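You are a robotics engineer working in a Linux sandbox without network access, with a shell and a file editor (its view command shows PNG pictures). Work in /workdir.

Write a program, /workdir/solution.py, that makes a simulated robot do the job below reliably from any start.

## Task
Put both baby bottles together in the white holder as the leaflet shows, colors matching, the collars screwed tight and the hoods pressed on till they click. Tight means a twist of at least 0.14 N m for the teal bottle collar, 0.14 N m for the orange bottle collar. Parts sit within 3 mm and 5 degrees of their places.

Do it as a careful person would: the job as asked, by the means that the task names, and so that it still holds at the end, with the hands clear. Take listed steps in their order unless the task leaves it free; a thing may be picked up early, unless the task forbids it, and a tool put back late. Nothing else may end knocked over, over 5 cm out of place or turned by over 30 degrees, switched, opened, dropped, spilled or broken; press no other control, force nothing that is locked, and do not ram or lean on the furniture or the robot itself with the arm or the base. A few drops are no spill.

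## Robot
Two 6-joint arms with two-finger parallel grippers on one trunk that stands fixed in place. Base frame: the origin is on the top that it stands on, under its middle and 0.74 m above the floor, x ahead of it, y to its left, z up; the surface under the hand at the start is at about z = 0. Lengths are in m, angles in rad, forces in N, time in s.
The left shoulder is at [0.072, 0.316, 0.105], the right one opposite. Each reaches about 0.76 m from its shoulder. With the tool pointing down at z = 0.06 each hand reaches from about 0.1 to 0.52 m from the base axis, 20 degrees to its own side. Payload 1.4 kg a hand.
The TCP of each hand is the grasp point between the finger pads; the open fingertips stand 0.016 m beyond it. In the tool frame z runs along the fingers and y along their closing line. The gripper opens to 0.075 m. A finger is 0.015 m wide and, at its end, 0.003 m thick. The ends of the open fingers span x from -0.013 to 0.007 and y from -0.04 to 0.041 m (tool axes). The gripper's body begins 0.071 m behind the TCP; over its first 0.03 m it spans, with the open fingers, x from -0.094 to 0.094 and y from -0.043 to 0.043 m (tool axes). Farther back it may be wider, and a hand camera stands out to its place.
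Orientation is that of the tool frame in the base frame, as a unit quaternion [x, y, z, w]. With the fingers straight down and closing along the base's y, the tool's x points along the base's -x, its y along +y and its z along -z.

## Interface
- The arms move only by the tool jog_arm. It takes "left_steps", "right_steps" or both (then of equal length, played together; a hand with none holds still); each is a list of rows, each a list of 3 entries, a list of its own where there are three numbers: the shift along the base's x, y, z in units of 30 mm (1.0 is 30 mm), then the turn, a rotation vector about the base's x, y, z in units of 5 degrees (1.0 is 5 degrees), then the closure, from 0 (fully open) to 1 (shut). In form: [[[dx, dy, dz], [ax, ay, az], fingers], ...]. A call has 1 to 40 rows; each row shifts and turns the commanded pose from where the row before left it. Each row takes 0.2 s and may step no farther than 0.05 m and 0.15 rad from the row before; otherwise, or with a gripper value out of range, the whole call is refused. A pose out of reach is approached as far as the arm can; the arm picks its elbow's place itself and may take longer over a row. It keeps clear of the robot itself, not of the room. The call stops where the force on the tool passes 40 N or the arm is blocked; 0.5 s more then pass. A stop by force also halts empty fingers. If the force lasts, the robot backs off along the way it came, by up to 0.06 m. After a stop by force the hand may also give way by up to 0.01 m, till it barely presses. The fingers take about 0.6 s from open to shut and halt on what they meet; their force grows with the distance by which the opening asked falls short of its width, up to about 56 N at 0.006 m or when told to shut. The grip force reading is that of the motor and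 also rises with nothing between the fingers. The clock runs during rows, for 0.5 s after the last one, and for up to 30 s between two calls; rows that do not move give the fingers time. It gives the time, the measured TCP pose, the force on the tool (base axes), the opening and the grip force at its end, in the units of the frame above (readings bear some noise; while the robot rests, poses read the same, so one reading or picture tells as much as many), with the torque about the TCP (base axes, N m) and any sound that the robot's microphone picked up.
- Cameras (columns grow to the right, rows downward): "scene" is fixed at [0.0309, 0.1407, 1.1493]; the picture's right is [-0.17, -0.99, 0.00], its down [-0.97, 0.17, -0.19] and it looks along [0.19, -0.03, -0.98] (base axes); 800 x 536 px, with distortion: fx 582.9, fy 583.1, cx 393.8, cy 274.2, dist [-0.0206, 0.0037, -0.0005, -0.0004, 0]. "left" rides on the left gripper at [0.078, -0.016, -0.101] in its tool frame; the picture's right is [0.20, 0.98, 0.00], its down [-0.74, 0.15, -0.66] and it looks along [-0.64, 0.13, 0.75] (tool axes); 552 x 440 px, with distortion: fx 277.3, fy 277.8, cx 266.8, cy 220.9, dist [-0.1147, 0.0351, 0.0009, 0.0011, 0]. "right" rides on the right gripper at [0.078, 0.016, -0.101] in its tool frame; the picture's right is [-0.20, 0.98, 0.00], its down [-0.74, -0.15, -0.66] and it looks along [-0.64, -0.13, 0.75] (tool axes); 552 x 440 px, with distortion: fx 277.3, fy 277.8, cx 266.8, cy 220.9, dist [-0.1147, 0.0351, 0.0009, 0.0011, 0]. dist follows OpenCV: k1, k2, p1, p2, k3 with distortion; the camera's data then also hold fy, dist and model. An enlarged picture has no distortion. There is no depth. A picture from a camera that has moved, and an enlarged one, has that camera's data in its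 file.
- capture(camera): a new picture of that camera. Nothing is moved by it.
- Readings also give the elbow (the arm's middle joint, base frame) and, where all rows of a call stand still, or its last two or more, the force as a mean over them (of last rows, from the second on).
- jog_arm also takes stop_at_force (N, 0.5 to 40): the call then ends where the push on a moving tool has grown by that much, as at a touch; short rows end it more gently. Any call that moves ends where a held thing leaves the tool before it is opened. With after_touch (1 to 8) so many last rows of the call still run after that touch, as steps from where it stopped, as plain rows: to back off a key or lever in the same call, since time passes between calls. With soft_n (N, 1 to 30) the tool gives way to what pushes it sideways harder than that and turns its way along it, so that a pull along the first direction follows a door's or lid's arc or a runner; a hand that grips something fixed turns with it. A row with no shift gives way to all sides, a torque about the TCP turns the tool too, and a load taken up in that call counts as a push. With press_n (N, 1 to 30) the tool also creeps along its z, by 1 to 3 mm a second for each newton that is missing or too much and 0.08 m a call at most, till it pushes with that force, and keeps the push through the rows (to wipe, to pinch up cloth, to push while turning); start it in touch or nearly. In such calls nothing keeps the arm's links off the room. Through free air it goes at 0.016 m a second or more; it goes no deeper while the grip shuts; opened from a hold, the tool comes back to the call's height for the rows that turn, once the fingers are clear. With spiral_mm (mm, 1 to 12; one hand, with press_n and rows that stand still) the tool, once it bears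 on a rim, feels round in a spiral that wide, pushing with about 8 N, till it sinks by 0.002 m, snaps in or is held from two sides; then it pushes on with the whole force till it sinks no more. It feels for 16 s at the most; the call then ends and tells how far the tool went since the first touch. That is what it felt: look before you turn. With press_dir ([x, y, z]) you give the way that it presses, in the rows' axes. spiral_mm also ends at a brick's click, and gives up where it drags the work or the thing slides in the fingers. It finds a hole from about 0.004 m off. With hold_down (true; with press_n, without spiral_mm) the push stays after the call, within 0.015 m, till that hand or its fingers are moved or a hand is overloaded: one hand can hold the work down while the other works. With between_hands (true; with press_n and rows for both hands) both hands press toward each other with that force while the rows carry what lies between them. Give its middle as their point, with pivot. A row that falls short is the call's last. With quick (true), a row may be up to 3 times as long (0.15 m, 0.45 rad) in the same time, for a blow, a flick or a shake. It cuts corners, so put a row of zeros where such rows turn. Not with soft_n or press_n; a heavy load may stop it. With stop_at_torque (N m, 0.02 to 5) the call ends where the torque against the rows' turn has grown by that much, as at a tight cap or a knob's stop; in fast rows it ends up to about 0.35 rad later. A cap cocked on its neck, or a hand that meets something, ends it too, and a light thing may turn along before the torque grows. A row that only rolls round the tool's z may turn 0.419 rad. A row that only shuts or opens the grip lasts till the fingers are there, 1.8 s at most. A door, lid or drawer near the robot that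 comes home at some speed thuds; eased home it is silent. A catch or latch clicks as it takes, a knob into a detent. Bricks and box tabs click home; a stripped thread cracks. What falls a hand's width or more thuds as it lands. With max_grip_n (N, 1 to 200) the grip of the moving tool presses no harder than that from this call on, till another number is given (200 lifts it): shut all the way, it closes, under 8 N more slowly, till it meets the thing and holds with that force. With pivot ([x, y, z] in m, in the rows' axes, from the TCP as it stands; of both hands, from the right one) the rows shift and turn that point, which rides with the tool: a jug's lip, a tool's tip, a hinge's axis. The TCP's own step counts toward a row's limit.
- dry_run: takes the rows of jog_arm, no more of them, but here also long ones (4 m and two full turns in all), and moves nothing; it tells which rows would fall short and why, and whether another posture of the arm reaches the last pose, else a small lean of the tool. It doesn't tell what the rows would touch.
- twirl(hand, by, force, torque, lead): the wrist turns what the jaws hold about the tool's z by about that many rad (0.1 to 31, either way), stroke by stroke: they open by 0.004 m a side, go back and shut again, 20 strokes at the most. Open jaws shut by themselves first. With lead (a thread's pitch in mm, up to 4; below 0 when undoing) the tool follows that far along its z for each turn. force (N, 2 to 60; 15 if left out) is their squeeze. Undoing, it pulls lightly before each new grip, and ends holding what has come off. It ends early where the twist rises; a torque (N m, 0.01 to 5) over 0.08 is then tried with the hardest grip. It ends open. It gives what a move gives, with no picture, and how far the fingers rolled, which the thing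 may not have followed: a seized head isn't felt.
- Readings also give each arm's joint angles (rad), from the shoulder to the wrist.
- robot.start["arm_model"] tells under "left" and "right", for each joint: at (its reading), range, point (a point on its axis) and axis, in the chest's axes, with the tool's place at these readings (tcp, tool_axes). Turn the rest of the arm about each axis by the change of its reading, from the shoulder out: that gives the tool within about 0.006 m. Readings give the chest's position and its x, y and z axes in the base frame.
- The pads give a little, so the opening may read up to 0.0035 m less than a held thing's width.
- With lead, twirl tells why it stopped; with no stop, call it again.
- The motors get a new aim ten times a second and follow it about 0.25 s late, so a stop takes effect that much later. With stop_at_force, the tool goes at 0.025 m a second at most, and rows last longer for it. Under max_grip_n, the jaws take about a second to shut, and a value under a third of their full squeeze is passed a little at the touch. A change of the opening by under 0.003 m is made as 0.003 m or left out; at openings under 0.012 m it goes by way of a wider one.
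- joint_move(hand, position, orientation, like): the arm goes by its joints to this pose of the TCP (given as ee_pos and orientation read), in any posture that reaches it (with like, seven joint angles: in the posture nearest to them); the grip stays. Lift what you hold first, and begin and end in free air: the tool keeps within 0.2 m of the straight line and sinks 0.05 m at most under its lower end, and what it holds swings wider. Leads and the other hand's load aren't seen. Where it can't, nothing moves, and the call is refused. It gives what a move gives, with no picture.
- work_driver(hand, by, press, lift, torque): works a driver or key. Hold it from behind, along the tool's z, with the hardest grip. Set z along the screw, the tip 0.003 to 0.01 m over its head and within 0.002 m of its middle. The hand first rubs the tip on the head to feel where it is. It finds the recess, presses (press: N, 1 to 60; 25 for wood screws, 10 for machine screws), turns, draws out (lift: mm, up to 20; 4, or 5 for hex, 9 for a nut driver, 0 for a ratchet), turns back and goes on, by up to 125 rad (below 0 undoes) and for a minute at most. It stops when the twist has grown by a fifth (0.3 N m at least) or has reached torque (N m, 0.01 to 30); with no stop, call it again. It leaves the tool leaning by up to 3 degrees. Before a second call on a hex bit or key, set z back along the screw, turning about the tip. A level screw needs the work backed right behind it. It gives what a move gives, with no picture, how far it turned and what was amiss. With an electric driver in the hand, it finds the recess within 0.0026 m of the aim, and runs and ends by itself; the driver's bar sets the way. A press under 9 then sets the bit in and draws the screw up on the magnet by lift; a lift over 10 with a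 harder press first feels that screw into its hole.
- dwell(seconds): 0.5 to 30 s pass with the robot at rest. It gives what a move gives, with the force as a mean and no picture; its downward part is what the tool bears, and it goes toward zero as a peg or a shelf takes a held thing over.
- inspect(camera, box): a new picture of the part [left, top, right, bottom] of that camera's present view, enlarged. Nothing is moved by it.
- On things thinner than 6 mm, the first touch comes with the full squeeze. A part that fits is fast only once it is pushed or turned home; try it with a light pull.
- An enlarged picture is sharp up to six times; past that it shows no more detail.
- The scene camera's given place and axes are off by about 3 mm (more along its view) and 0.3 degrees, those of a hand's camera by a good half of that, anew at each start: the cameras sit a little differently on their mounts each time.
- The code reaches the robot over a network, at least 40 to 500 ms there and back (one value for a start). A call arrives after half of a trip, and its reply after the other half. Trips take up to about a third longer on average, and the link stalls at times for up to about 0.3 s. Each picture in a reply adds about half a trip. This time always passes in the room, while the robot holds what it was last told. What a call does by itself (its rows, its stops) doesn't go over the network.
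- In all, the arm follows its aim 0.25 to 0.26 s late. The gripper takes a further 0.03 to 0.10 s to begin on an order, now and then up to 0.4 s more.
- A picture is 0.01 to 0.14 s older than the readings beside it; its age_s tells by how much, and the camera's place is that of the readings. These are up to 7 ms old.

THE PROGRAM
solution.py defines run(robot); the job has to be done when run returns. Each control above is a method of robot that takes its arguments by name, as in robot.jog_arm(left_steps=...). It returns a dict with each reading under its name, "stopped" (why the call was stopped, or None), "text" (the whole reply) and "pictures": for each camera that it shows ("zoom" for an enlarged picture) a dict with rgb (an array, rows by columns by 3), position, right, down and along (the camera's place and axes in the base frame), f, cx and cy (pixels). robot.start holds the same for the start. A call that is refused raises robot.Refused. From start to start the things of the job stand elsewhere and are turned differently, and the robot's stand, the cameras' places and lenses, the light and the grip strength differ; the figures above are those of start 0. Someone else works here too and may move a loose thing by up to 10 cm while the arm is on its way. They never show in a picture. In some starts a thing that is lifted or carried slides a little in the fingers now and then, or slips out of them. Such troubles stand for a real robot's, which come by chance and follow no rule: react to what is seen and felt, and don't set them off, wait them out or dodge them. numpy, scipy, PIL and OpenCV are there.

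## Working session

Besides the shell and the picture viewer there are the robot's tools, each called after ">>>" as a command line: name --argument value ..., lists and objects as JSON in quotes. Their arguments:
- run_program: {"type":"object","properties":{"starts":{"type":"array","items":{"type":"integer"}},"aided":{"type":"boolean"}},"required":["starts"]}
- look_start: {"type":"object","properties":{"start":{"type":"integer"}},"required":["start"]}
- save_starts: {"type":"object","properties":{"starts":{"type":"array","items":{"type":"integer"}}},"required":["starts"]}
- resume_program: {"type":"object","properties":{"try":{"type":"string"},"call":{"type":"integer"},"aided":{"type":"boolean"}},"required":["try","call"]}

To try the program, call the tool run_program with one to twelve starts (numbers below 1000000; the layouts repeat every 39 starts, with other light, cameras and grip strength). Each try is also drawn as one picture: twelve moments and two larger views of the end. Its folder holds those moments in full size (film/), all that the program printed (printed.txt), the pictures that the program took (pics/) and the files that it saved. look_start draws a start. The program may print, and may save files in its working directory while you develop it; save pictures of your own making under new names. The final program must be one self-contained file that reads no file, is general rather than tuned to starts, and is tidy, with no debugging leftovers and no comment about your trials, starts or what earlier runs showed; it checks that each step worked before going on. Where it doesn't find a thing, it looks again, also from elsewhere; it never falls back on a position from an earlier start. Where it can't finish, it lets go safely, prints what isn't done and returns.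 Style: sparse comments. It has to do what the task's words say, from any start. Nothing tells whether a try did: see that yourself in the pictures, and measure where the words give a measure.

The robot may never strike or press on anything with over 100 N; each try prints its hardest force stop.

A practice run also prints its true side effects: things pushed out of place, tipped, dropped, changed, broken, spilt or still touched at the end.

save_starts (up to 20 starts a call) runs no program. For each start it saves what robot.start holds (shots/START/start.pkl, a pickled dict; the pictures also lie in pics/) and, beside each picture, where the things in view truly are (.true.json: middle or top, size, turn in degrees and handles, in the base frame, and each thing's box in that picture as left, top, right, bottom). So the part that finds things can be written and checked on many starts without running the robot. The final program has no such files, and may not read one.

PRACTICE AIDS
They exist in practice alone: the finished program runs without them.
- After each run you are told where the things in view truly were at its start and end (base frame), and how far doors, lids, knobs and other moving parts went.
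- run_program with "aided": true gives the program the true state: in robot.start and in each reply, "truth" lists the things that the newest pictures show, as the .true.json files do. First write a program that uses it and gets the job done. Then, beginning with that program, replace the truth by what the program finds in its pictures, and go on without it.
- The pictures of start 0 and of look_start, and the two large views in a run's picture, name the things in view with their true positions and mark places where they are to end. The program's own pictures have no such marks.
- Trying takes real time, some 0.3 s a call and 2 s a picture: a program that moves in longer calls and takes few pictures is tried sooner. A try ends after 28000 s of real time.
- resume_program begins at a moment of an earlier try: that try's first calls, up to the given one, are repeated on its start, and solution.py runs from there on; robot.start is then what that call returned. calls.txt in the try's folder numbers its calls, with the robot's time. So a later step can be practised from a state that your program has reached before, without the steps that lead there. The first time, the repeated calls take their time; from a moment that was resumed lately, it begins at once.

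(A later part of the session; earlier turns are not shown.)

View /tmp/m.png

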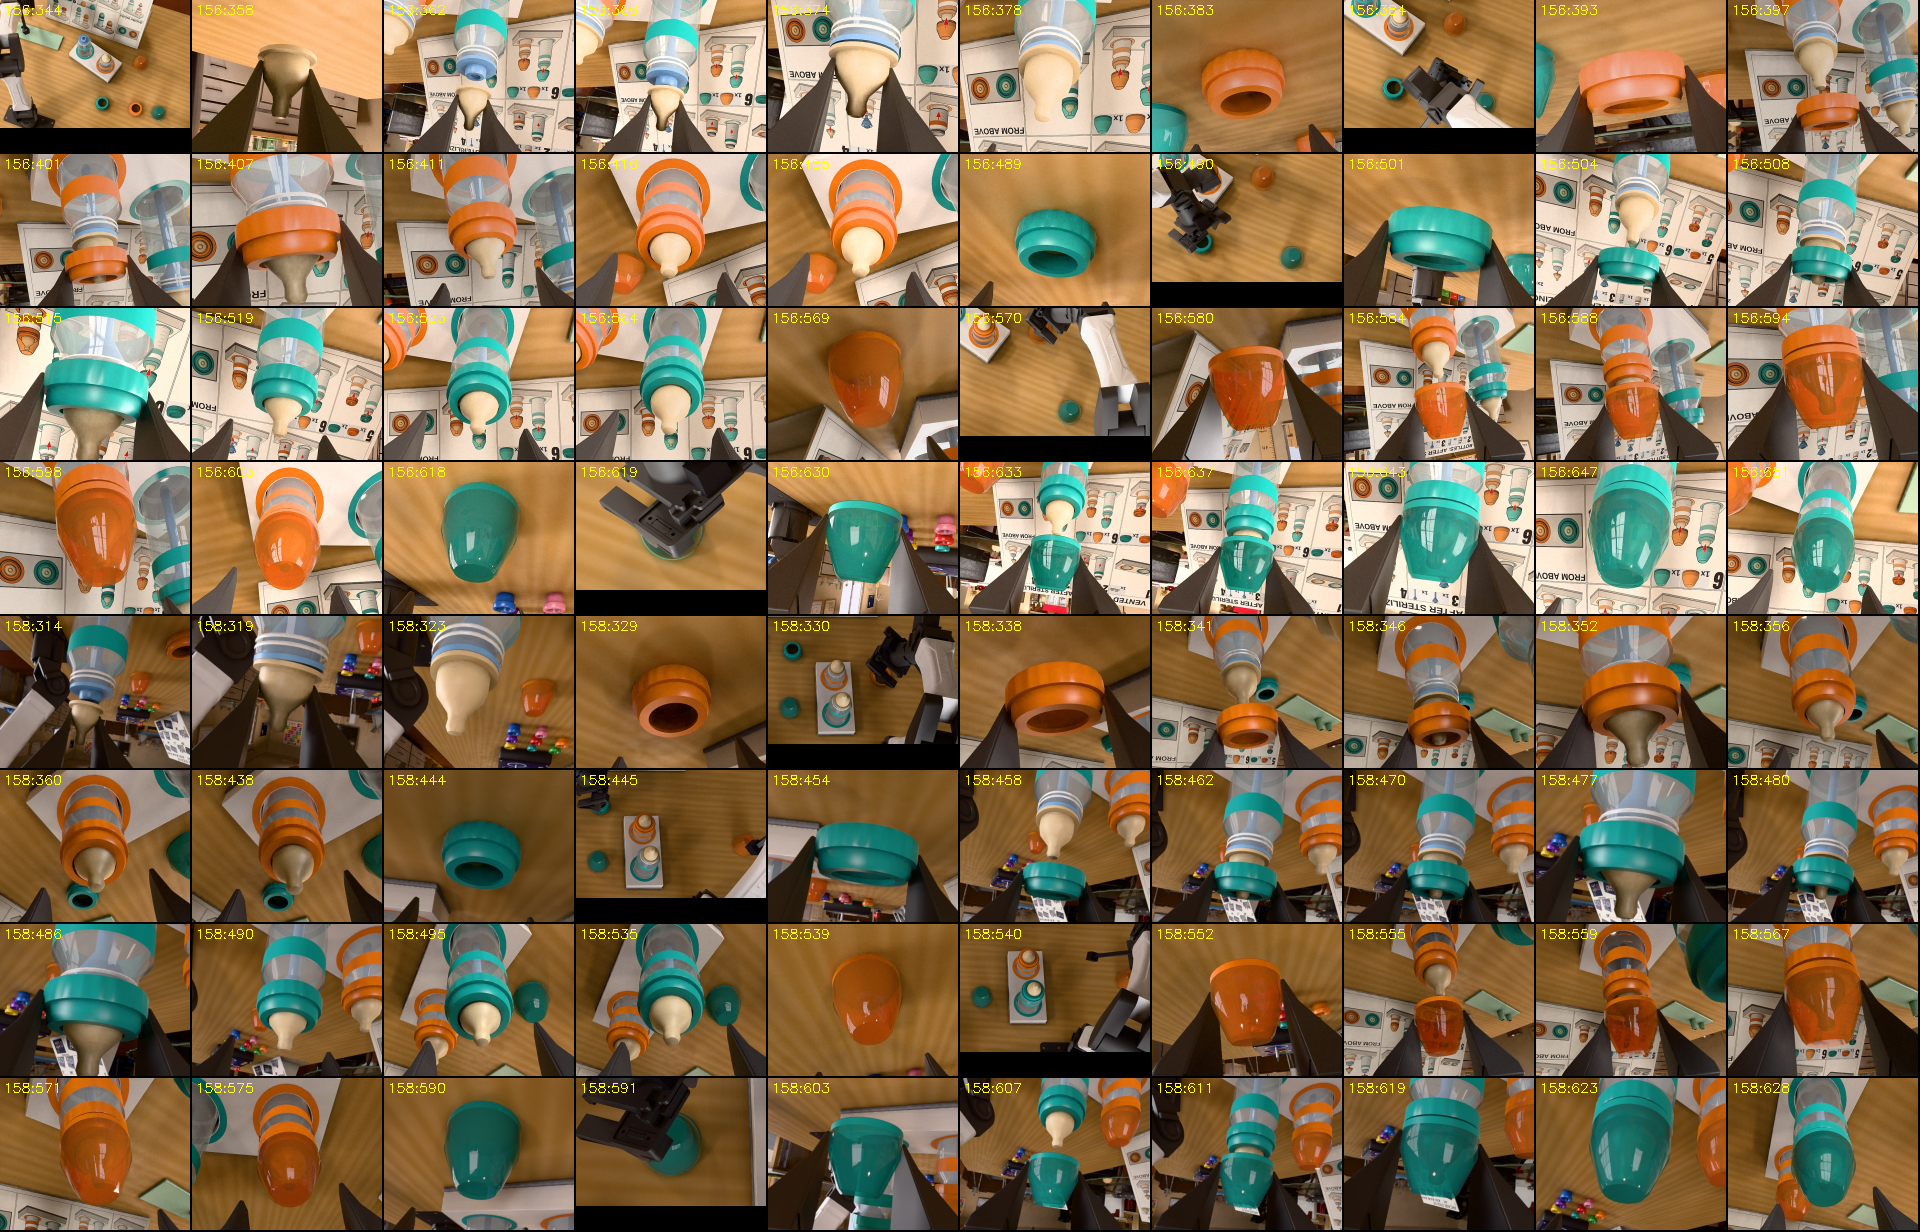

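>>> run_program --starts '[152,153,173,175,176,179,192,196,197]' --aided true

```text
start 152: the program ran to its end; ended at 1161 s after 623 calls; force stops 0; side effects: none; picture: runs/046_start152/film.png
truly, at the start (base frame, m): bottle holder middle [0.32, -0.228, 0.016], turned -92.0 degrees; tall baby bottle middle [0.274, 0.103, 0.07], turned 112.0 degrees; long vent tube middle [0.331, 0.252, 0.013], turned 177.0 degrees; wide teat middle [0.317, -0.003, 0.019], turned 92.0 degrees; short baby bottle middle [0.447, -0.155, 0.045], turned -117.0 degrees; short vent tube middle [0.079, -0.106, 0.013], turned 88.0 degrees; wide teat middle [0.431, -0.296, 0.019], turned 101.0 degrees; teal bottle collar middle [0.151, -0.462, 0.01], turned -142.0 degrees; teal bottle hood middle [0.417, -0.457, 0.024], turned 94.0 degrees; orange bottle collar middle [0.264, -0.53, 0.01], turned -41.0 degrees; orange bottle hood middle [0.133, -0.179, 0.024], turned -95.0 degrees; leaflet middle [0.601, -0.162, 0.133], turned -89.0 degrees; drying stand middle [0.41, 0.035, 0.023], turned -90.0 degrees
truly, at the end (base frame, m): bottle holder middle [0.32, -0.228, 0.016], turned -92.0 degrees; tall baby bottle middle [0.321, -0.178, 0.076], turned -115.0 degrees; long vent tube middle [0.321, -0.177, 0.087], turned -151.0 degrees; short baby bottle middle [0.318, -0.282, 0.051], turned 133.0 degrees; teal bottle collar middle [0.321, -0.178, 0.145], turned -178.0 degrees; teal bottle hood middle [0.321, -0.178, 0.17], turned -156.0 degrees; orange bottle collar middle [0.318, -0.282, 0.095], turned -110.0 degrees; orange bottle hood middle [0.318, -0.282, 0.12], turned -103.0 degrees; blue button rim middle [0.245, -0.74, 0.012], turned -90.0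 degrees; pink button rim middle [0.315, -0.74, 0.012], turned -90.0 degrees

start 153: the program ran to its end; ended at 986 s after 601 calls; force stops 0; side effects: none; picture: runs/046_start153/film.png
truly, at the start (base frame, m): bottle holder middle [0.332, -0.096, 0.016], turned 16.0 degrees; tall baby bottle middle [0.208, 0.207, 0.07], turned -3.0 degrees; long vent tube middle [0.263, 0.335, 0.013], turned 164.0 degrees; wide teat middle [0.128, -0.075, 0.019], turned 101.0 degrees; short baby bottle middle [0.298, 0.069, 0.045], turned 63.0 degrees; short vent tube middle [0.159, 0.086, 0.013], turned -110.0 degrees; wide teat middle [0.409, 0.067, 0.025], turned -89.0 degrees; teal bottle collar middle [0.189, -0.253, 0.01], turned -82.0 degrees; teal bottle hood middle [0.338, -0.444, 0.024], turned 48.0 degrees; orange bottle collar middle [0.343, -0.278, 0.01], turned -125.0 degrees; orange bottle hood middle [0.439, -0.348, 0.024], turned -52.0 degrees; drying stand middle [0.412, 0.131, 0.023], turned -89.0 degrees; leaflet middle [0.585, -0.072, 0.133], turned -89.0 degrees; pink button rim middle [0.315, -0.64, 0.012], turned -90.0 degrees; blue button rim middle [0.245, -0.64, 0.012], turned -90.0 degrees; orange button rim middle [0.385, -0.71, 0.012], turned -90.0 degrees
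truly, at the end (base frame, m): bottle holder middle [0.332, -0.096, 0.016], turned 16.0 degrees; tall baby bottle middle [0.281, -0.11, 0.076], turned -97.0 degrees; long vent tube middle [0.281, -0.109, 0.087], turned -43.0 degrees; short baby bottle middle [0.381, -0.083, 0.051], turned -141.0 degrees; short vent tube middle [0.381, -0.084, 0.062], turned 172.0 degrees; teal bottle collar middle [0.281, -0.11, 0.145], turned -57.0 degrees; teal bottle hood middle [0.281, -0.11, 0.17], turned 144.0 degrees; orange bottle collar middle [0.381, -0.083, 0.095], turned 92.0 degrees; orange bottle hood middle [0.381, -0.083, 0.12], turned -2.0 degrees; blue button rim middle [0.245, -0.64, 0.012], turned -90.0 degrees; pink button rim middle [0.315, -0.64, 0.012], turned -90.0 degrees; purple button rim middle [0.245, -0.71, 0.012], turned -90.0 degrees; red button rim middle [0.315, -0.71, 0.012], turned -90.0 degrees; orange button rim middle [0.385, -0.71, 0.012], turned -90.0 degrees

start 173: the program ran to its end; ended at 999 s after 644 calls; force stops 0; side effects: none; picture: runs/046_start173/film.png
truly, at the start (base frame, m): bottle holder middle [0.277, 0.123, 0.016], turned 96.0 degrees; tall baby bottle middle [0.125, 0.434, 0.07], turned 56.0 degrees; long vent tube middle [0.296, 0.381, 0.013], turned -54.0 degrees; wide teat middle [0.424, 0.214, 0.025], turned 30.0 degrees; short baby bottle middle [0.128, 0.184, 0.045], turned -93.0 degrees; short vent tube middle [0.249, 0.524, 0.013], turned -19.0 degrees; wide teat middle [0.135, 0.019, 0.019], turned 29.0 degrees; teal bottle collar middle [0.328, -0.131, 0.01], turned -53.0 degrees; teal bottle hood middle [0.416, 0.066, 0.024], turned 111.0 degrees; orange bottle collar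 middle [0.392, -0.024, 0.01], turned -22.0 degrees; orange bottle hood middle [0.052, -0.1, 0.024], turned -139.0 degrees; drying stand middle [0.422, 0.321, 0.023], turned -86.0 degrees; pink button rim middle [0.315, -0.44, 0.012], turned -90.0 degrees; blue button rim middle [0.245, -0.44, 0.012], turned -90.0 degrees; orange button rim middle [0.385, -0.51, 0.012], turned -90.0 degrees; red button rim middle [0.315, -0.51, 0.012], turned -90.0 degrees
truly, at the end (base frame, m): bottle holder middle [0.277, 0.124, 0.016], turned 96.0 degrees; tall baby bottle middle [0.283, 0.074, 0.076], turned 26.0 degrees; long vent tube middle [0.283, 0.074, 0.087], turned 149.0 degrees; short baby bottle middle [0.272, 0.177, 0.051], turned -12.0 degrees; teal bottle collar middle [0.283, 0.074, 0.145], turned 18.0 degrees; teal bottle hood middle [0.283, 0.074, 0.17], turned 141.0 degrees; orange bottle collar middle [0.272, 0.177, 0.095], turned 0.0 degrees; orange bottle hood middle [0.272, 0.177, 0.12], turned 169.0 degrees; blue button rim middle [0.245, -0.44, 0.012], turned -90.0 degrees; purple button rim middle [0.245, -0.51, 0.012], turned -90.0 degrees; pink button rim middle [0.315, -0.44, 0.012], turned -90.0 degrees; red button rim middle [0.315, -0.51, 0.012], turned -90.0 degrees; yellow button rim middle [0.245, -0.58, 0.012], turned -90.0 degrees; teal button rim middle [0.315, -0.58, 0.012], turned -90.0 degrees; orange button rim middle [0.385, -0.51, 0.012], turned -90.0 degrees; drying stand middle [0.422, 0.321, 0.023], turned -86.0 degrees

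start 175: the program ran to its end; ended at 1153 s after 664 calls; force stops 0; side effects: none; picture: runs/046_start175/film.png
truly, at the start (base frame, m): bottle holder middle [0.386, 0.147, 0.016], turned -92.0 degrees; tall baby bottle middle [0.26, 0.728, 0.07], turned 84.0 degrees; long vent tube middle [0.141, 0.453, 0.013], turned 120.0 degrees; wide teat middle [0.441, 0.539, 0.023], turned -148.0 degrees; short baby bottle middle [0.293, 0.512, 0.045], turned 173.0 degrees; short vent tube middle [0.579, 0.568, 0.013], turned -74.0 degrees; wide teat middle [0.274, 0.591, 0.019], turned 72.0 degrees; teal bottle collar middle [0.087, 0.101, 0.01], turned -50.0 degrees; teal bottle hood middle [0.278, 0.303, 0.024], turned -84.0 degrees; orange bottle collar middle [0.421, 0.349, 0.01], turned 105.0 degrees; orange bottle hood middle [0.236, -0.1, 0.024], turned 30.0 degrees; orange button rim middle [0.385, -0.31, 0.012], turned -90.0 degrees; green button rim middle [0.385, -0.38, 0.012], turned -90.0 degrees; red button rim middle [0.315, -0.31, 0.012], turned -90.0 degrees; pink button rim middle [0.315, -0.24, 0.012], turned -90.0 degrees; teal button rim middle [0.315, -0.38, 0.012], turned -90.0 degrees
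truly, at the end (base frame, m): bottle holder middle [0.386, 0.148, 0.016], turned -92.0 degrees; tall baby bottle middle [0.387, 0.199, 0.076], turned 38.0 degrees; long vent tube middle [0.387, 0.199, 0.087], turned 119.0 degrees; short baby bottle middle [0.384, 0.095, 0.051], turned -11.0 degrees; short vent tube middle [0.383, 0.094, 0.062], turned 46.0 degrees; teal bottle collar middle [0.387, 0.199, 0.145], turned 97.0 degrees; teal bottle hood middle [0.387, 0.199, 0.17], turned -43.0 degrees; orange bottle collar middle [0.384, 0.095, 0.095], turned 59.0 degrees; orange bottle hood middle [0.384, 0.095, 0.12], turned -22.0 degrees; purple button rim middle [0.245, -0.31, 0.012], turned -90.0 degrees; red button rim middle [0.315, -0.31, 0.012], turned -90.0 degrees; green button rim middle [0.385, -0.38, 0.012], turned -90.0 degrees; drying stand middle [0.397, 0.549, 0.023], turned -91.0 degrees; orange button rim middle [0.385, -0.31, 0.012], turned -90.0 degrees; blue button rim middle [0.245, -0.24, 0.012], turned -90.0 degrees; pink button rim middle [0.315, -0.24, 0.012], turned -90.0 degrees

start 176: the program ran to its end; ended at 984 s after 631 calls; force stops 0; side effects: none; picture: runs/046_start176/film.png
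truly, at the start (base frame, m): bottle holder middle [0.294, -0.216, 0.016], turned -90.0 degrees; tall baby bottle middle [0.422, -0.171, 0.07], turned 15.0 degrees; long vent tube middle [0.328, 0.131, 0.013], turned -162.0 degrees; wide teat middle [0.388, -0.091, 0.025], turned -161.0 degrees; short baby bottle middle [0.272, -0.004, 0.045], turned -36.0 degrees; short vent tube middle [0.432, 0.234, 0.013], turned 90.0 degrees; wide teat middle [0.43, -0.289, 0.019], turned -3.0 degrees; teal bottle collar middle [0.347, -0.525, 0.01], turned 175.0 degrees; teal bottle hood middle [0.143, -0.153, 0.024], turned -80.0 degrees; orange bottle collar middle [0.126, -0.484, 0.01], turned 40.0 degrees; orange bottle hood middle [0.305, -0.388, 0.024], turned 59.0 degrees; leaflet middle [0.591, -0.215, 0.133], turned -89.0 degrees; drying stand middle [0.422, 0.033, 0.023], turned -94.0 degrees
truly, at the end (base frame, m): bottle holder middle [0.293, -0.216, 0.016], turned -90.0 degrees; tall baby bottle middle [0.292, -0.164, 0.076], turned 117.0 degrees; long vent tube middle [0.292, -0.164, 0.087], turned 133.0 degrees; short baby bottle middle [0.292, -0.267, 0.051], turned -112.0 degrees; short vent tube middle [0.292, -0.266, 0.062], turned -18.0 degrees; teal bottle collar middle [0.292, -0.164, 0.145], turned 57.0 degrees; teal bottle hood middle [0.292, -0.164, 0.17], turned -61.0 degrees; orange bottle collar middle [0.292, -0.267, 0.095], turned 53.0 degrees; orange bottle hood middle [0.292, -0.267, 0.12], turned 58.0 degrees; blue button rim middle [0.245, -0.74, 0.012], turned -90.0 degrees; pink button rim middle [0.315, -0.74, 0.012], turned -90.0 degrees

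start 179: the program ran to its end; ended at 1361 s after 667 calls; force stops 0; side effects: none; picture: runs/046_start179/film.png
truly, at the start (base frame, m): bottle holder middle [0.24, -0.065, 0.016], turned -14.0 degrees; tall baby bottle middle [0.177, 0.106, 0.07], turned -172.0 degrees; long vent tube middle [0.426, 0.353, 0.013], turned 22.0 degrees; wide teat middle [0.221, 0.37, 0.019], turned -154.0 degrees; short baby bottle middle [0.407, -0.107, 0.045], turned -159.0 degrees; short vent tube middle [0.548, 0.363, 0.013], turned 171.0 degrees; wide teat middle [0.325, 0.122, 0.025], turned 0.0 degrees; teal bottle collar middle [0.176, -0.374, 0.01], turned -151.0 degrees; teal bottle hood middle [0.327, -0.226, 0.024], turned 51.0 degrees; orange bottle collar middle [0.483, -0.324, 0.01], turned 45.0 degrees; orange bottle hood middle [0.187, -0.205, 0.024], turned -41.0 degrees; drying stand middle [0.339, 0.251, 0.023], turned -104.0 degrees; pink button rim middle [0.315, -0.54, 0.012], turned -90.0 degrees; blue button rim middle [0.245, -0.54, 0.012], turned -90.0 degrees; orange button rim middle [0.385, -0.61, 0.012], turned -90.0 degrees; leaflet middle [0.579, -0.007, 0.133], turned -91.0 degrees
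truly, at the end (base frame, m): bottle holder middle [0.24, -0.065, 0.016], turned -14.0 degrees; tall baby bottle middle [0.189, -0.055, 0.076], turned -89.0 degrees; long vent tube middle [0.188, -0.054, 0.087], turned 106.0 degrees; short baby bottle middle [0.289, -0.08, 0.051], turned 59.0 degrees; short vent tube middle [0.29, -0.08, 0.062], turned 31.0 degrees; teal bottle hood middle [0.189, -0.055, 0.17], turned 41.0 degrees; orange bottle collar middle [0.289, -0.08, 0.095], turned 33.0 degrees; orange bottle hood middle [0.289, -0.08, 0.12], turned 160.0 degrees; pink button rim middle [0.315, -0.54, 0.012], turned -90.0 degrees; yellow button rim middle [0.245, -0.68, 0.012], turned -90.0 degrees; drying stand middle [0.339, 0.251, 0.023], turned -104.0 degrees; green button rim middle [0.385, -0.68, 0.012], turned -90.0 degrees

start 192: the program ran to its end; ended at 1264 s after 690 calls; force stops 0; side effects: none; picture: runs/046_start192/film.png
truly, at the start (base frame, m): bottle holder middle [0.332, -0.096, 0.016], turned 16.0 degrees; tall baby bottle middle [0.208, 0.207, 0.07], turned -3.0 degrees; long vent tube middle [0.263, 0.335, 0.013], turned 164.0 degrees; wide teat middle [0.128, -0.075, 0.019], turned 101.0 degrees; short baby bottle middle [0.298, 0.069, 0.045], turned 63.0 degrees; short vent tube middle [0.159, 0.086, 0.013], turned -110.0 degrees; wide teat middle [0.409, 0.067, 0.025], turned -89.0 degrees; teal bottle collar middle [0.189, -0.253, 0.01], turned -82.0 degrees; teal bottle hood middle [0.338, -0.444, 0.024], turned 48.0 degrees; orange bottle collar middle [0.343, -0.278, 0.01], turned -125.0 degrees; orange bottle hood middle [0.439, -0.348, 0.024], turned -52.0 degrees; drying stand middle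 [0.412, 0.131, 0.023], turned -89.0 degrees; leaflet middle [0.585, -0.072, 0.133], turned -89.0 degrees; pink button rim middle [0.315, -0.64, 0.012], turned -90.0 degrees; blue button rim middle [0.245, -0.64, 0.012], turned -90.0 degrees; orange button rim middle [0.385, -0.71, 0.012], turned -90.0 degrees
truly, at the end (base frame, m): bottle holder middle [0.333, -0.096, 0.016], turned 15.0 degrees; tall baby bottle middle [0.281, -0.11, 0.076], turned 61.0 degrees; long vent tube middle [0.282, -0.111, 0.087], turned 116.0 degrees; short baby bottle middle [0.384, -0.081, 0.051], turned -163.0 degrees; short vent tube middle [0.385, -0.081, 0.062], turned 147.0 degrees; teal bottle collar middle [0.281, -0.11, 0.145], turned -19.0 degrees; teal bottle hood middle [0.281, -0.11, 0.17], turned 179.0 degrees; orange bottle collar middle [0.384, -0.081, 0.095], turned -40.0 degrees; orange bottle hood middle [0.384, -0.081, 0.12], turned -15.0 degrees; blue button rim middle [0.245, -0.64, 0.012], turned -90.0 degrees; pink button rim middle [0.315, -0.64, 0.012], turned -90.0 degrees; purple button rim middle [0.245, -0.71, 0.012], turned -90.0 degrees; red button rim middle [0.315, -0.71, 0.012], turned -90.0 degrees; orange button rim middle [0.385, -0.71, 0.012], turned -90.0 degrees

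start 196: the program ran to its end; ended at 1113 s after 654 calls; force stops 0; side effects: none; picture: runs/046_start196/film.png
truly, at the start (base frame, m): bottle holder middle [0.199, -0.144, 0.016], turned -103.0 degrees; tall baby bottle middle [0.227, 0.041, 0.07], turned 128.0 degrees; long vent tube middle [0.354, -0.06, 0.013], turned 106.0 degrees; wide teat middle [0.386, 0.183, 0.025], turned 120.0 degrees; short baby bottle middle [0.297, 0.201, 0.045], turned -23.0 degrees; short vent tube middle [0.209, 0.163, 0.013], turned -25.0 degrees; wide teat middle [0.141, 0.125, 0.019], turned 95.0 degrees; teal bottle collar middle [0.294, -0.494, 0.01], turned -135.0 degrees; teal bottle hood middle [0.184, -0.371, 0.024], turned 152.0 degrees; orange bottle collar middle [0.381, -0.261, 0.01], turned -153.0 degrees; orange bottle hood middle [0.28, -0.377, 0.024], turned -157.0 degrees; drying stand middle [0.415, 0.171, 0.023], turned -95.0 degrees; leaflet middle [0.596, -0.065, 0.133], turned -89.0 degrees; pink button rim middle [0.315, -0.64, 0.012], turned -90.0 degrees; blue button rim middle [0.245, -0.64, 0.012], turned -90.0 degrees; orange button rim middle [0.385, -0.71, 0.012], turned -90.0 degrees
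truly, at the end (base frame, m): bottle holder middle [0.2, -0.144, 0.016], turned -103.0 degrees; tall baby bottle middle [0.21, -0.093, 0.076], turned -36.0 degrees; long vent tube middle [0.21, -0.092, 0.087], turned -141.0 degrees; short baby bottle middle [0.188, -0.195, 0.051], turned 83.0 degrees; teal bottle collar middle [0.21, -0.093, 0.145], turned 101.0 degrees; teal bottle hood middle [0.21, -0.093, 0.17], turned -176.0 degrees; orange bottle collar middle [0.188, -0.195, 0.095], turned 63.0 degrees; orange bottle hood middle [0.188, -0.195, 0.12], turned -176.0 degrees; blue button rim middle [0.245, -0.64, 0.012], turned -90.0 degrees; pink button rim middle [0.315, -0.64, 0.012], turned -90.0 degrees; purple button rim middle [0.245, -0.71, 0.012], turned -90.0 degrees; red button rim middle [0.315, -0.71, 0.012], turned -90.0 degrees

start 197: the program ran to its end; ended at 1043 s after 578 calls; force stops 0; side effects: none; picture: runs/046_start197/film.png
truly, at the start (base frame, m): bottle holder middle [0.247, -0.168, 0.016], turned 1.0 degrees; tall baby bottle middle [0.108, 0.093, 0.07], turned 174.0 degrees; long vent tube middle [0.33, 0.301, 0.013], turned -40.0 degrees; wide teat middle [0.41, 0.179, 0.025], turned -176.0 degrees; short baby bottle middle [0.308, -0.006, 0.045], turned 77.0 degrees; short vent tube middle [0.33, 0.123, 0.013], turned -84.0 degrees; wide teat middle [0.415, -0.216, 0.019], turned -143.0 degrees; teal bottle collar middle [0.393, -0.052, 0.01], turned 173.0 degrees; teal bottle hood middle [0.22, -0.045, 0.024], turned 56.0 degrees; orange bottle collar middle [0.316, -0.305, 0.01], turned 79.0 degrees; orange bottle hood middle [0.268, -0.454, 0.024], turned 9.0 degrees; drying stand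 middle [0.434, 0.16, 0.023], turned -99.0 degrees; leaflet middle [0.604, -0.1, 0.133], turned -90.0 degrees; blue button rim middle [0.245, -0.64, 0.012], turned -90.0 degrees
truly, at the end (base frame, m): bottle holder middle [0.246, -0.168, 0.016], turned 1.0 degrees; tall baby bottle middle [0.192, -0.17, 0.076], turned -155.0 degrees; long vent tube middle [0.192, -0.17, 0.087], turned 69.0 degrees; short baby bottle middle [0.296, -0.168, 0.051], turned 16.0 degrees; teal bottle collar middle [0.192, -0.17, 0.145], turned -105.0 degrees; teal bottle hood middle [0.192, -0.17, 0.17], turned 103.0 degrees; orange bottle collar middle [0.296, -0.168, 0.095], turned 19.0 degrees; orange bottle hood middle [0.296, -0.168, 0.12], turned 30.0 degrees; blue button rim middle [0.245, -0.64, 0.012], turned -90.0 degrees; pink button rim middle [0.315, -0.64, 0.012], turned -90.0 degrees; purple button rim middle [0.245, -0.71, 0.012], turned -90.0 degrees; red button rim middle [0.315, -0.71, 0.012], turned -90.0 degrees; orange button rim middle [0.385, -0.71, 0.012], turned -90.0 degrees
```

```bash
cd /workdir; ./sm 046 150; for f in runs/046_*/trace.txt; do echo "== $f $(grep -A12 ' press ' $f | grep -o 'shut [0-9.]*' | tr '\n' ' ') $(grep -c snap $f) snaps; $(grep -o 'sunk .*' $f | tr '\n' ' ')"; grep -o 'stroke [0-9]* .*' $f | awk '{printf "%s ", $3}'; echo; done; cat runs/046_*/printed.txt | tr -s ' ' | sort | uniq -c
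```

```text
== 152:  623 1161 Both bottles are together.; 623 1161 end 311 MB;
== 153:  601 986 Both bottles are together.; 601 986 end 311 MB;
== 173:  644 999 Both bottles are together.; 644 999 end 311 MB;
== 175:  277 519 the fingers do not get round the short vent; 664 1153 Both bottles are together.; 664 1153 end 329 MB;
== 176:  215 344 the short vent is not where it was; 631 984 Both bottles are together.; 631 984 end 311 MB;
== 179:  510 1085 the orange hood is not where it was; 667 1361 Both bottles are together.; 667 1361 end 329 MB;
== 192:  310 546 the teat does not go down; 508 932 the fingers do not get round the teal collar; 690 1264 Both bottles are together.; 690 1264 end 310 MB;
== 196:  71 162 the arm does not get there; 266 459 the teat is not where it was; 654 1113 Both bottles are together.; 654 1113 end 319 MB;
== 197:  578 1043 Both bottles are together.; 578 1043 end 310 MB;
== runs/046_start152/trace.txt shut 54.0 shut 52.9 shut 55.2  2 snaps; sunk 6.2 sunk 6.2 
0.04 0.02 0.05 0.04 0.01 0.32 0.04 0.07 0.07 0.05 0.15 0.19 0.25 0.41 
== runs/046_start153/trace.txt shut 55.2 shut 51.7 shut 55.0  2 snaps; sunk 6.8 sunk 6.0 
0.03 0.04 0.06 0.06 0.09 0.06 0.06 0.04 0.22 0.50 0.05 0.04 0.05 0.10 0.15 0.24 0.28 
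== runs/046_start173/trace.txt shut 53.9 shut 51.0 shut 55.0  2 snaps; sunk 6.5 sunk 6.2 
0.06 0.02 0.00 0.06 0.19 0.24 0.08 0.04 0.08 0.08 0.21 0.30 
== runs/046_start175/trace.txt shut 55.4 shut 53.0 shut 55.4  2 snaps; sunk 6.2 sunk 5.5 
0.05 0.00 0.00 0.03 0.02 0.03 0.20 0.25 0.07 0.05 0.01 -0.02 0.17 0.09 0.34 
== runs/046_start176/trace.txt shut 54.0 shut 53.3 shut 54.8  2 snaps; sunk 5.6 sunk 6.0 
0.09 0.07 0.04 0.05 0.11 0.08 0.00 0.07 0.29 0.04 0.07 0.12 0.12 0.26 0.32 
== runs/046_start179/trace.txt shut 53.8 shut 51.5 shut 55.4  2 snaps; sunk 5.7 sunk 5.4 
0.10 0.07 0.07 0.03 0.12 0.21 0.30 0.04 0.06 0.10 0.09 0.23 0.35 
== runs/046_start192/trace.txt shut 53.7 shut 51.3 shut 55.6  2 snaps; sunk 6.3 sunk 5.1 
0.02 0.08 0.06 0.06 0.16 0.14 0.16 0.30 0.05 0.06 0.04 0.02 0.15 0.29 
== runs/046_start196/trace.txt shut 54.9 shut 51.5 shut 55.1  2 snaps; sunk 5.8 sunk 6.7 
0.06 -0.01 0.04 0.04 0.00 0.00 0.00 0.07 0.15 0.36 0.04 0.06 0.02 0.02 0.12 0.22 0.23 0.37 
== runs/046_start197/trace.txt shut 54.8 shut 52.8 shut 54.9  2 snaps; sunk 6.4 sunk 6.2 
0.07 0.09 0.08 0.05 0.06 0.05 0.06 0.03 0.31 0.02 0.05 0.07 0.03 0.24 0.29 
      9  
      9 Both bottles are together.
      1 Trouble: the arm does not get there
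      1 Trouble: the fingers do not get round the short vent
      1 Trouble: the fingers do not get round the teal collar
      1 Trouble: the orange hood is not where it was
      1 Trouble: the short vent is not where it was
      1 Trouble: the teat does not go down
      1 Trouble: the teat is not where it was
```

```bash
cd /workdir && ./pp 046_start196 40 100 | cut -c1-170; echo ------; ./pp 046_start192 255 335 | cut -c1-170; echo -----; ./pp 046_start192 492 530 | cut -c1-170;  echo -----; ./pp 046_start175 255 300 | cut -c1-170
```

```text
  40   93   holder v13 r Y  q1.00/0.97 s4 (196,-141) err(-3,3)
  43  103   holder v14 r Y  q0.97/0.77 s12 (202,-142) err(3,2)
  46  111   holder v15 r Y  q1.00/0.79 s4 (203,-141) err(4,3)
  49  117   holder v16 r Y  q0.91/0.75 s3 (203,-141) err(4,3)
  52  124   holder v17 r Y  q0.94/0.62 s7 (203,-141) err(4,3)
  55  128   holder v18 r Y  q0.94/0.64 s4 (202,-141) err(3,3)
  55  128   -> Y
  58  134  holder v19 s Y  q1.00/1.00 s0 (203,-141) err(4,3)
  58  134  overview
  67  144   leaflets scene ['1.78(600,-60)', '1.35(610,-992)'] (596,-65)
  71  162 >>> Trouble: the arm does not get there
  77  172  holder v25 s Y  q1.00/1.00 s0 (202,-141) err(3,3)
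  77  172  overview
  85  182   leaflets scene ['1.78(600,-60)', '1.35(610,-992)'] (596,-65)
  95  200   leaflets scene ['1.77(600,-60)', '1.35(610,-992)'] (596,-65)
  95  200   read chart2 18s h1.00 s0.87 others 10 missing: [] guess: ['short bottle(283,-892)', 'short bottle(319,-922)', 'orange collar(376
  95  200    + short bottle (299,204,45) t0 err(2,3,-0) T0
  95  200    + short vent (211,166,13) t78 err(2,3,0) T79
  95  200    + teat (390,188,19) t0 err(4,5,-6) T0
  95  200    + orange collar (383,-256,10) t0 err(2,5,-0) T0
  95  200    + orange hood (283,-373,24) t0 err(3,4,-0) T0
  95  200    + tall bottle (230,44,70) t0 err(3,3,-0) T0
  95  200    + tall vent (356,-56,13) t83 err(2,4,0) T83
  95  200    + teat (143,127,19) t0 err(2,2,-0) T0
  95  200    + teal collar (298,-489,10) t0 err(4,5,-0) T0
  95  200    + teal hood (187,-367,24) t0 err(3,4,-0) T0
  97  227  -> 1.27 L 0.52 None w0.056
  97  227 take L short bottle 0.52

------
 258  484  lower Y (0.4,-0.3,-0.8) [ 1. -2.  2.]
 261  489  shut 25.9
 264  493  see teat v73 l Y  q0.80/0.85 q0.79/0.87 (131,-76,70) t0 err(2,-0,-0) T0 in(-0.6,-0.7,7.7) -40
 264  493 place L teat orange-stack
 267  500  see teat v74 l Y  q0.80/0.87 q0.82/0.90 (387,-81,143) t1 err(3,-2,-0) T0 in(-0.5,-0.9,7.7) -40
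 267  500  see orange-stack v74 l Y  q0.68/0.78 q0.69/0.78 (387,-83,50) t0 err(4,-2,-1) T0
 271  504  see teat v75 l Y  q0.82/0.90 q0.83/0.85 (388,-83,132) t0 err(4,-2,-0) T0 in(-0.6,-0.9,7.9) -39
 271  504  see orange-stack v75 l Y  q0.75/0.69 q0.74/0.69 (388,-81,51) t0 err(5,-0,-0) T0
 275  509  lower N (-1.2,-1.7,6.0) [-3.  3. -3.]
 278  511  see teat v76 l Y  q0.81/0.86 q0.81/0.84 (388,-81,130) t1 err(3,-1,0) T2 in(-0.9,-1.0,8.4) -40
 278  511  see orange-stack v76 l Y  q0.79/0.68 q0.79/0.68 (388,-83,51) t0 err(5,-2,0) T0
 283  517  lower N (-0.6,-0.4,8.9) [-5.  5. -3.]
 286  520  see teat v77 l Y  q0.84/0.85 q0.84/0.85 (387,-82,132) t1 err(3,-1,-0) T1 in(-1.1,-0.9,8.0) -40
 286  520  see orange-stack v77 l Y  q0.73/0.69 q0.74/0.69 (388,-83,52) t0 err(4,-2,1) T0
 292  526  lower N (-1.5,-0.3,5.8) [-3.  2. -2.]
 295  529  see teat v78 l Y  q0.81/0.88 q0.81/0.87 (386,-81,132) t1 err(3,-2,-1) T1 in(-1.1,-1.0,8.2) -39
 295  529  see orange-stack v78 l Y  q0.78/0.68 q0.78/0.68 (387,-83,51) t0 err(3,-2,0) T0
 299  534  lower N (-0.3,1.2,6.5) [-3.  2. -2.]
 302  536  see teat v79 l Y  q0.81/0.88 q0.81/0.87 (387,-82,129) t0 err(3,-3,-0) T1 in(-1.0,-0.9,8.3) -39
 302  536  see orange-stack v79 l Y  q0.75/0.67 q0.76/0.67 (387,-83,52) t0 err(3,-2,1) T0
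 307  542  lower Y (3.0,-3.1,4.9) [ 2. -2.  6.]
 309  544  see teat v80 l Y  q0.66/0.86 q0.67/0.86 (388,-86,125) t1 err(4,-1,-1) T1 in(-1.0,-0.9,8.0) -40
 310  546 >>> Trouble: the teat does not go down
 310  546 set_aside L teat
 315  557  lower Y (-0.0,0.5,1.1) [1. 0. 1.]
 322  568  holder v81 s Y  q1.00/0.74 s0 (336,-97) err(4,-1)
 323  568  -> 1.31 R 0.52 None w0.033
 323  568 take R teat 0.52
 328  579  see teat v83 r Y  q0.80/1.00 q0.81/1.00 (329,36,19) t0 err(2,-0,0) T0
 334  586  lower Y (-0.1,-0.1,-0.1) [ 1.  1. -0.]

-----
 499  920  see orange collar v107 r Y  q0.75/0.82 q0.75/0.82 (388,-80,95) t0 err(4,1,-0) T0
 499  920  sunk 6.3
 499  920  -> 1.11 R 0.52 None w0.056
 499  920 take R teal collar 0.52
 503  927  see teal collar v108 r Y  q0.91/1.00 (194,-252,10) t0 err(5,1,0) T0
 508  932  lower N (-0.2,-1.6,46.5) [-0. -0. -1.]
 508  932 >>> Trouble: the fingers do not get round the teal collar
 513  939  holder v110 s Y  q0.99/0.70 s0 (337,-97) err(4,-1)
 514  939  -> 1.16 R 0.52 None w0.056
 514  939 take R teal collar 0.52
 518  949  see teal collar v112 r Y  q0.89/1.00 q0.89/1.00 (194,-252,10) t0 err(5,1,0) T0
 524  956  lower Y (-0.6,0.1,-1.2) [ 2. -0. -0.]
 526  959  shut 55.1
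 529  962  see teal collar v114 r Y  q0.78/0.92 q0.78/0.92 (193,-253,48) t0 err(3,-1,0) T0 in(0.2,0.0,7.6) -30
 529  962 place R teal collar teal-stack

-----
 256  483  see short vent v81 l Y  q1.00/1.00 (586,561,65) t78 err(10,-5,-6) T78 in(2.1,0.0,9.3) 40
 256  483 set_down L short vent (292,207,4)
 260  495  see short vent v82 l Y  q0.99/1.00 (248,196,43) t78 err(9,-3,1) T78 in(2.4,0.0,9.2) 40
 264  499  lower Y (0.6,-0.5,-0.2) [-1. -1.  2.]
 266  502  -> 1.17 L 1.05 None w0.042
 266  502 take L short vent 1.05
 270  511  see short vent v83 l Y  q0.90/1.00 (247,200,15) t78 err(8,-2,2) T79
 277  519  lower N (-1.2,0.1,10.3) [ 1. -0. -1.]
 277  519 >>> Trouble: the fingers do not get round the short vent
 282  530  holder v85 s Y  q1.00/0.68 s0 (393,145) err(7,-2)
 283  530  -> 0.89 R 1.22 None w0.042
 283  530 take R short vent 1.22
 287  541  see short vent v87 r Y  q0.89/1.00 q0.89/1.00 (248,200,13) t79 err(9,-2,0) T79
 292  546  lower Y (0.5,-0.9,-1.8) [0. 4. 1.]
 294  549  shut 39.8
 297  552  see short vent v89 r Y  q0.91/0.83 (247,200,63) t80 err(8,-2,-0) T79 in(-1.2,0.2,5.3) -71
 297  552 place R short vent orange-stack
 300  560  see short vent v90 r Y  q0.68/0.85 q0.76/0.85 (391,94,158) t1 err(5,-5,-3) T1 in(-1.7,0.3,6.2) -72
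 300  560  see orange-stack v90 r None  q0.00/0.00 q0.00/0.00 (391,94,51) t0 err(7,-2,0) T0
```

```bash
cd /workdir && ./mk && cp solution.py dev/solution_047.py && diff dev/solution_044.py solution.py; grep -n "truth\|open(\|pickle\|imwrite\|start [0-9]" solution.py; OMP_NUM_THREADS=1 python dev/sim.py 11 | tail -1
```

```text
147,148c147,148
<         cold = d[..., 2] - d[..., 0]
<         hue = np.where(tint == WHITE, 0.7 * cold, (tint == CREAM) * self.HUE * np.abs(cold))
---
>         cold, rosy = d[..., 2] - d[..., 0], d @ np.float32([1.75, -2.5, 0.75])
>         hue = np.where(tint == WHITE, 0.7 * cold, (tint == CREAM) * np.maximum(self.HUE * np.abs(cold), rosy))
971c971
<         table = wood = np.median(small[middle][sure[middle]], 0)
---
>         table = wood = np.median(small[middle][sure[middle]] if sure[middle].sum() > 100 else small[sure], 0)
2030c2030,2031
<         """Whether the part is seen to be in its place, from where the hand is or from elsewhere."""
---
>         """Whether the part is seen to be in its place, from where the hand is or from elsewhere; a hood's click tells the rest."""
>         limits = (0.02, 10) if part.kind == 'hood' else (0.0045, 4.5)
2041c2042
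<                 if self.agrees(part, self.seat(part, stack).T, 0.0045, 4.5):
---
>                 if self.agrees(part, self.seat(part, stack).T, *limits):
2091,2092c2092
<         if abs(arm.opening - part.width) > 0.006:
<             raise Trouble(f'missed the {part.name}')
---
>         return abs(arm.opening - part.width) < 0.006
2097c2097,2098
<         self.clamp(arm, part, min(2 * push + 8, 52))
---
>         if not self.clamp(arm, part, min(2 * push + 8, 52)):
>             raise Trouble(f'missed the {part.name}')
2152c2153,2155
<         self.clamp(arm, hood, 48)
---
>         if not self.clamp(arm, hood, 48):
>             stack.take_off()
>             raise Trouble(f'the {hood.name} is gone from its bottle')
11 432 calls 590s cpu 13s Both bottles are together.
```

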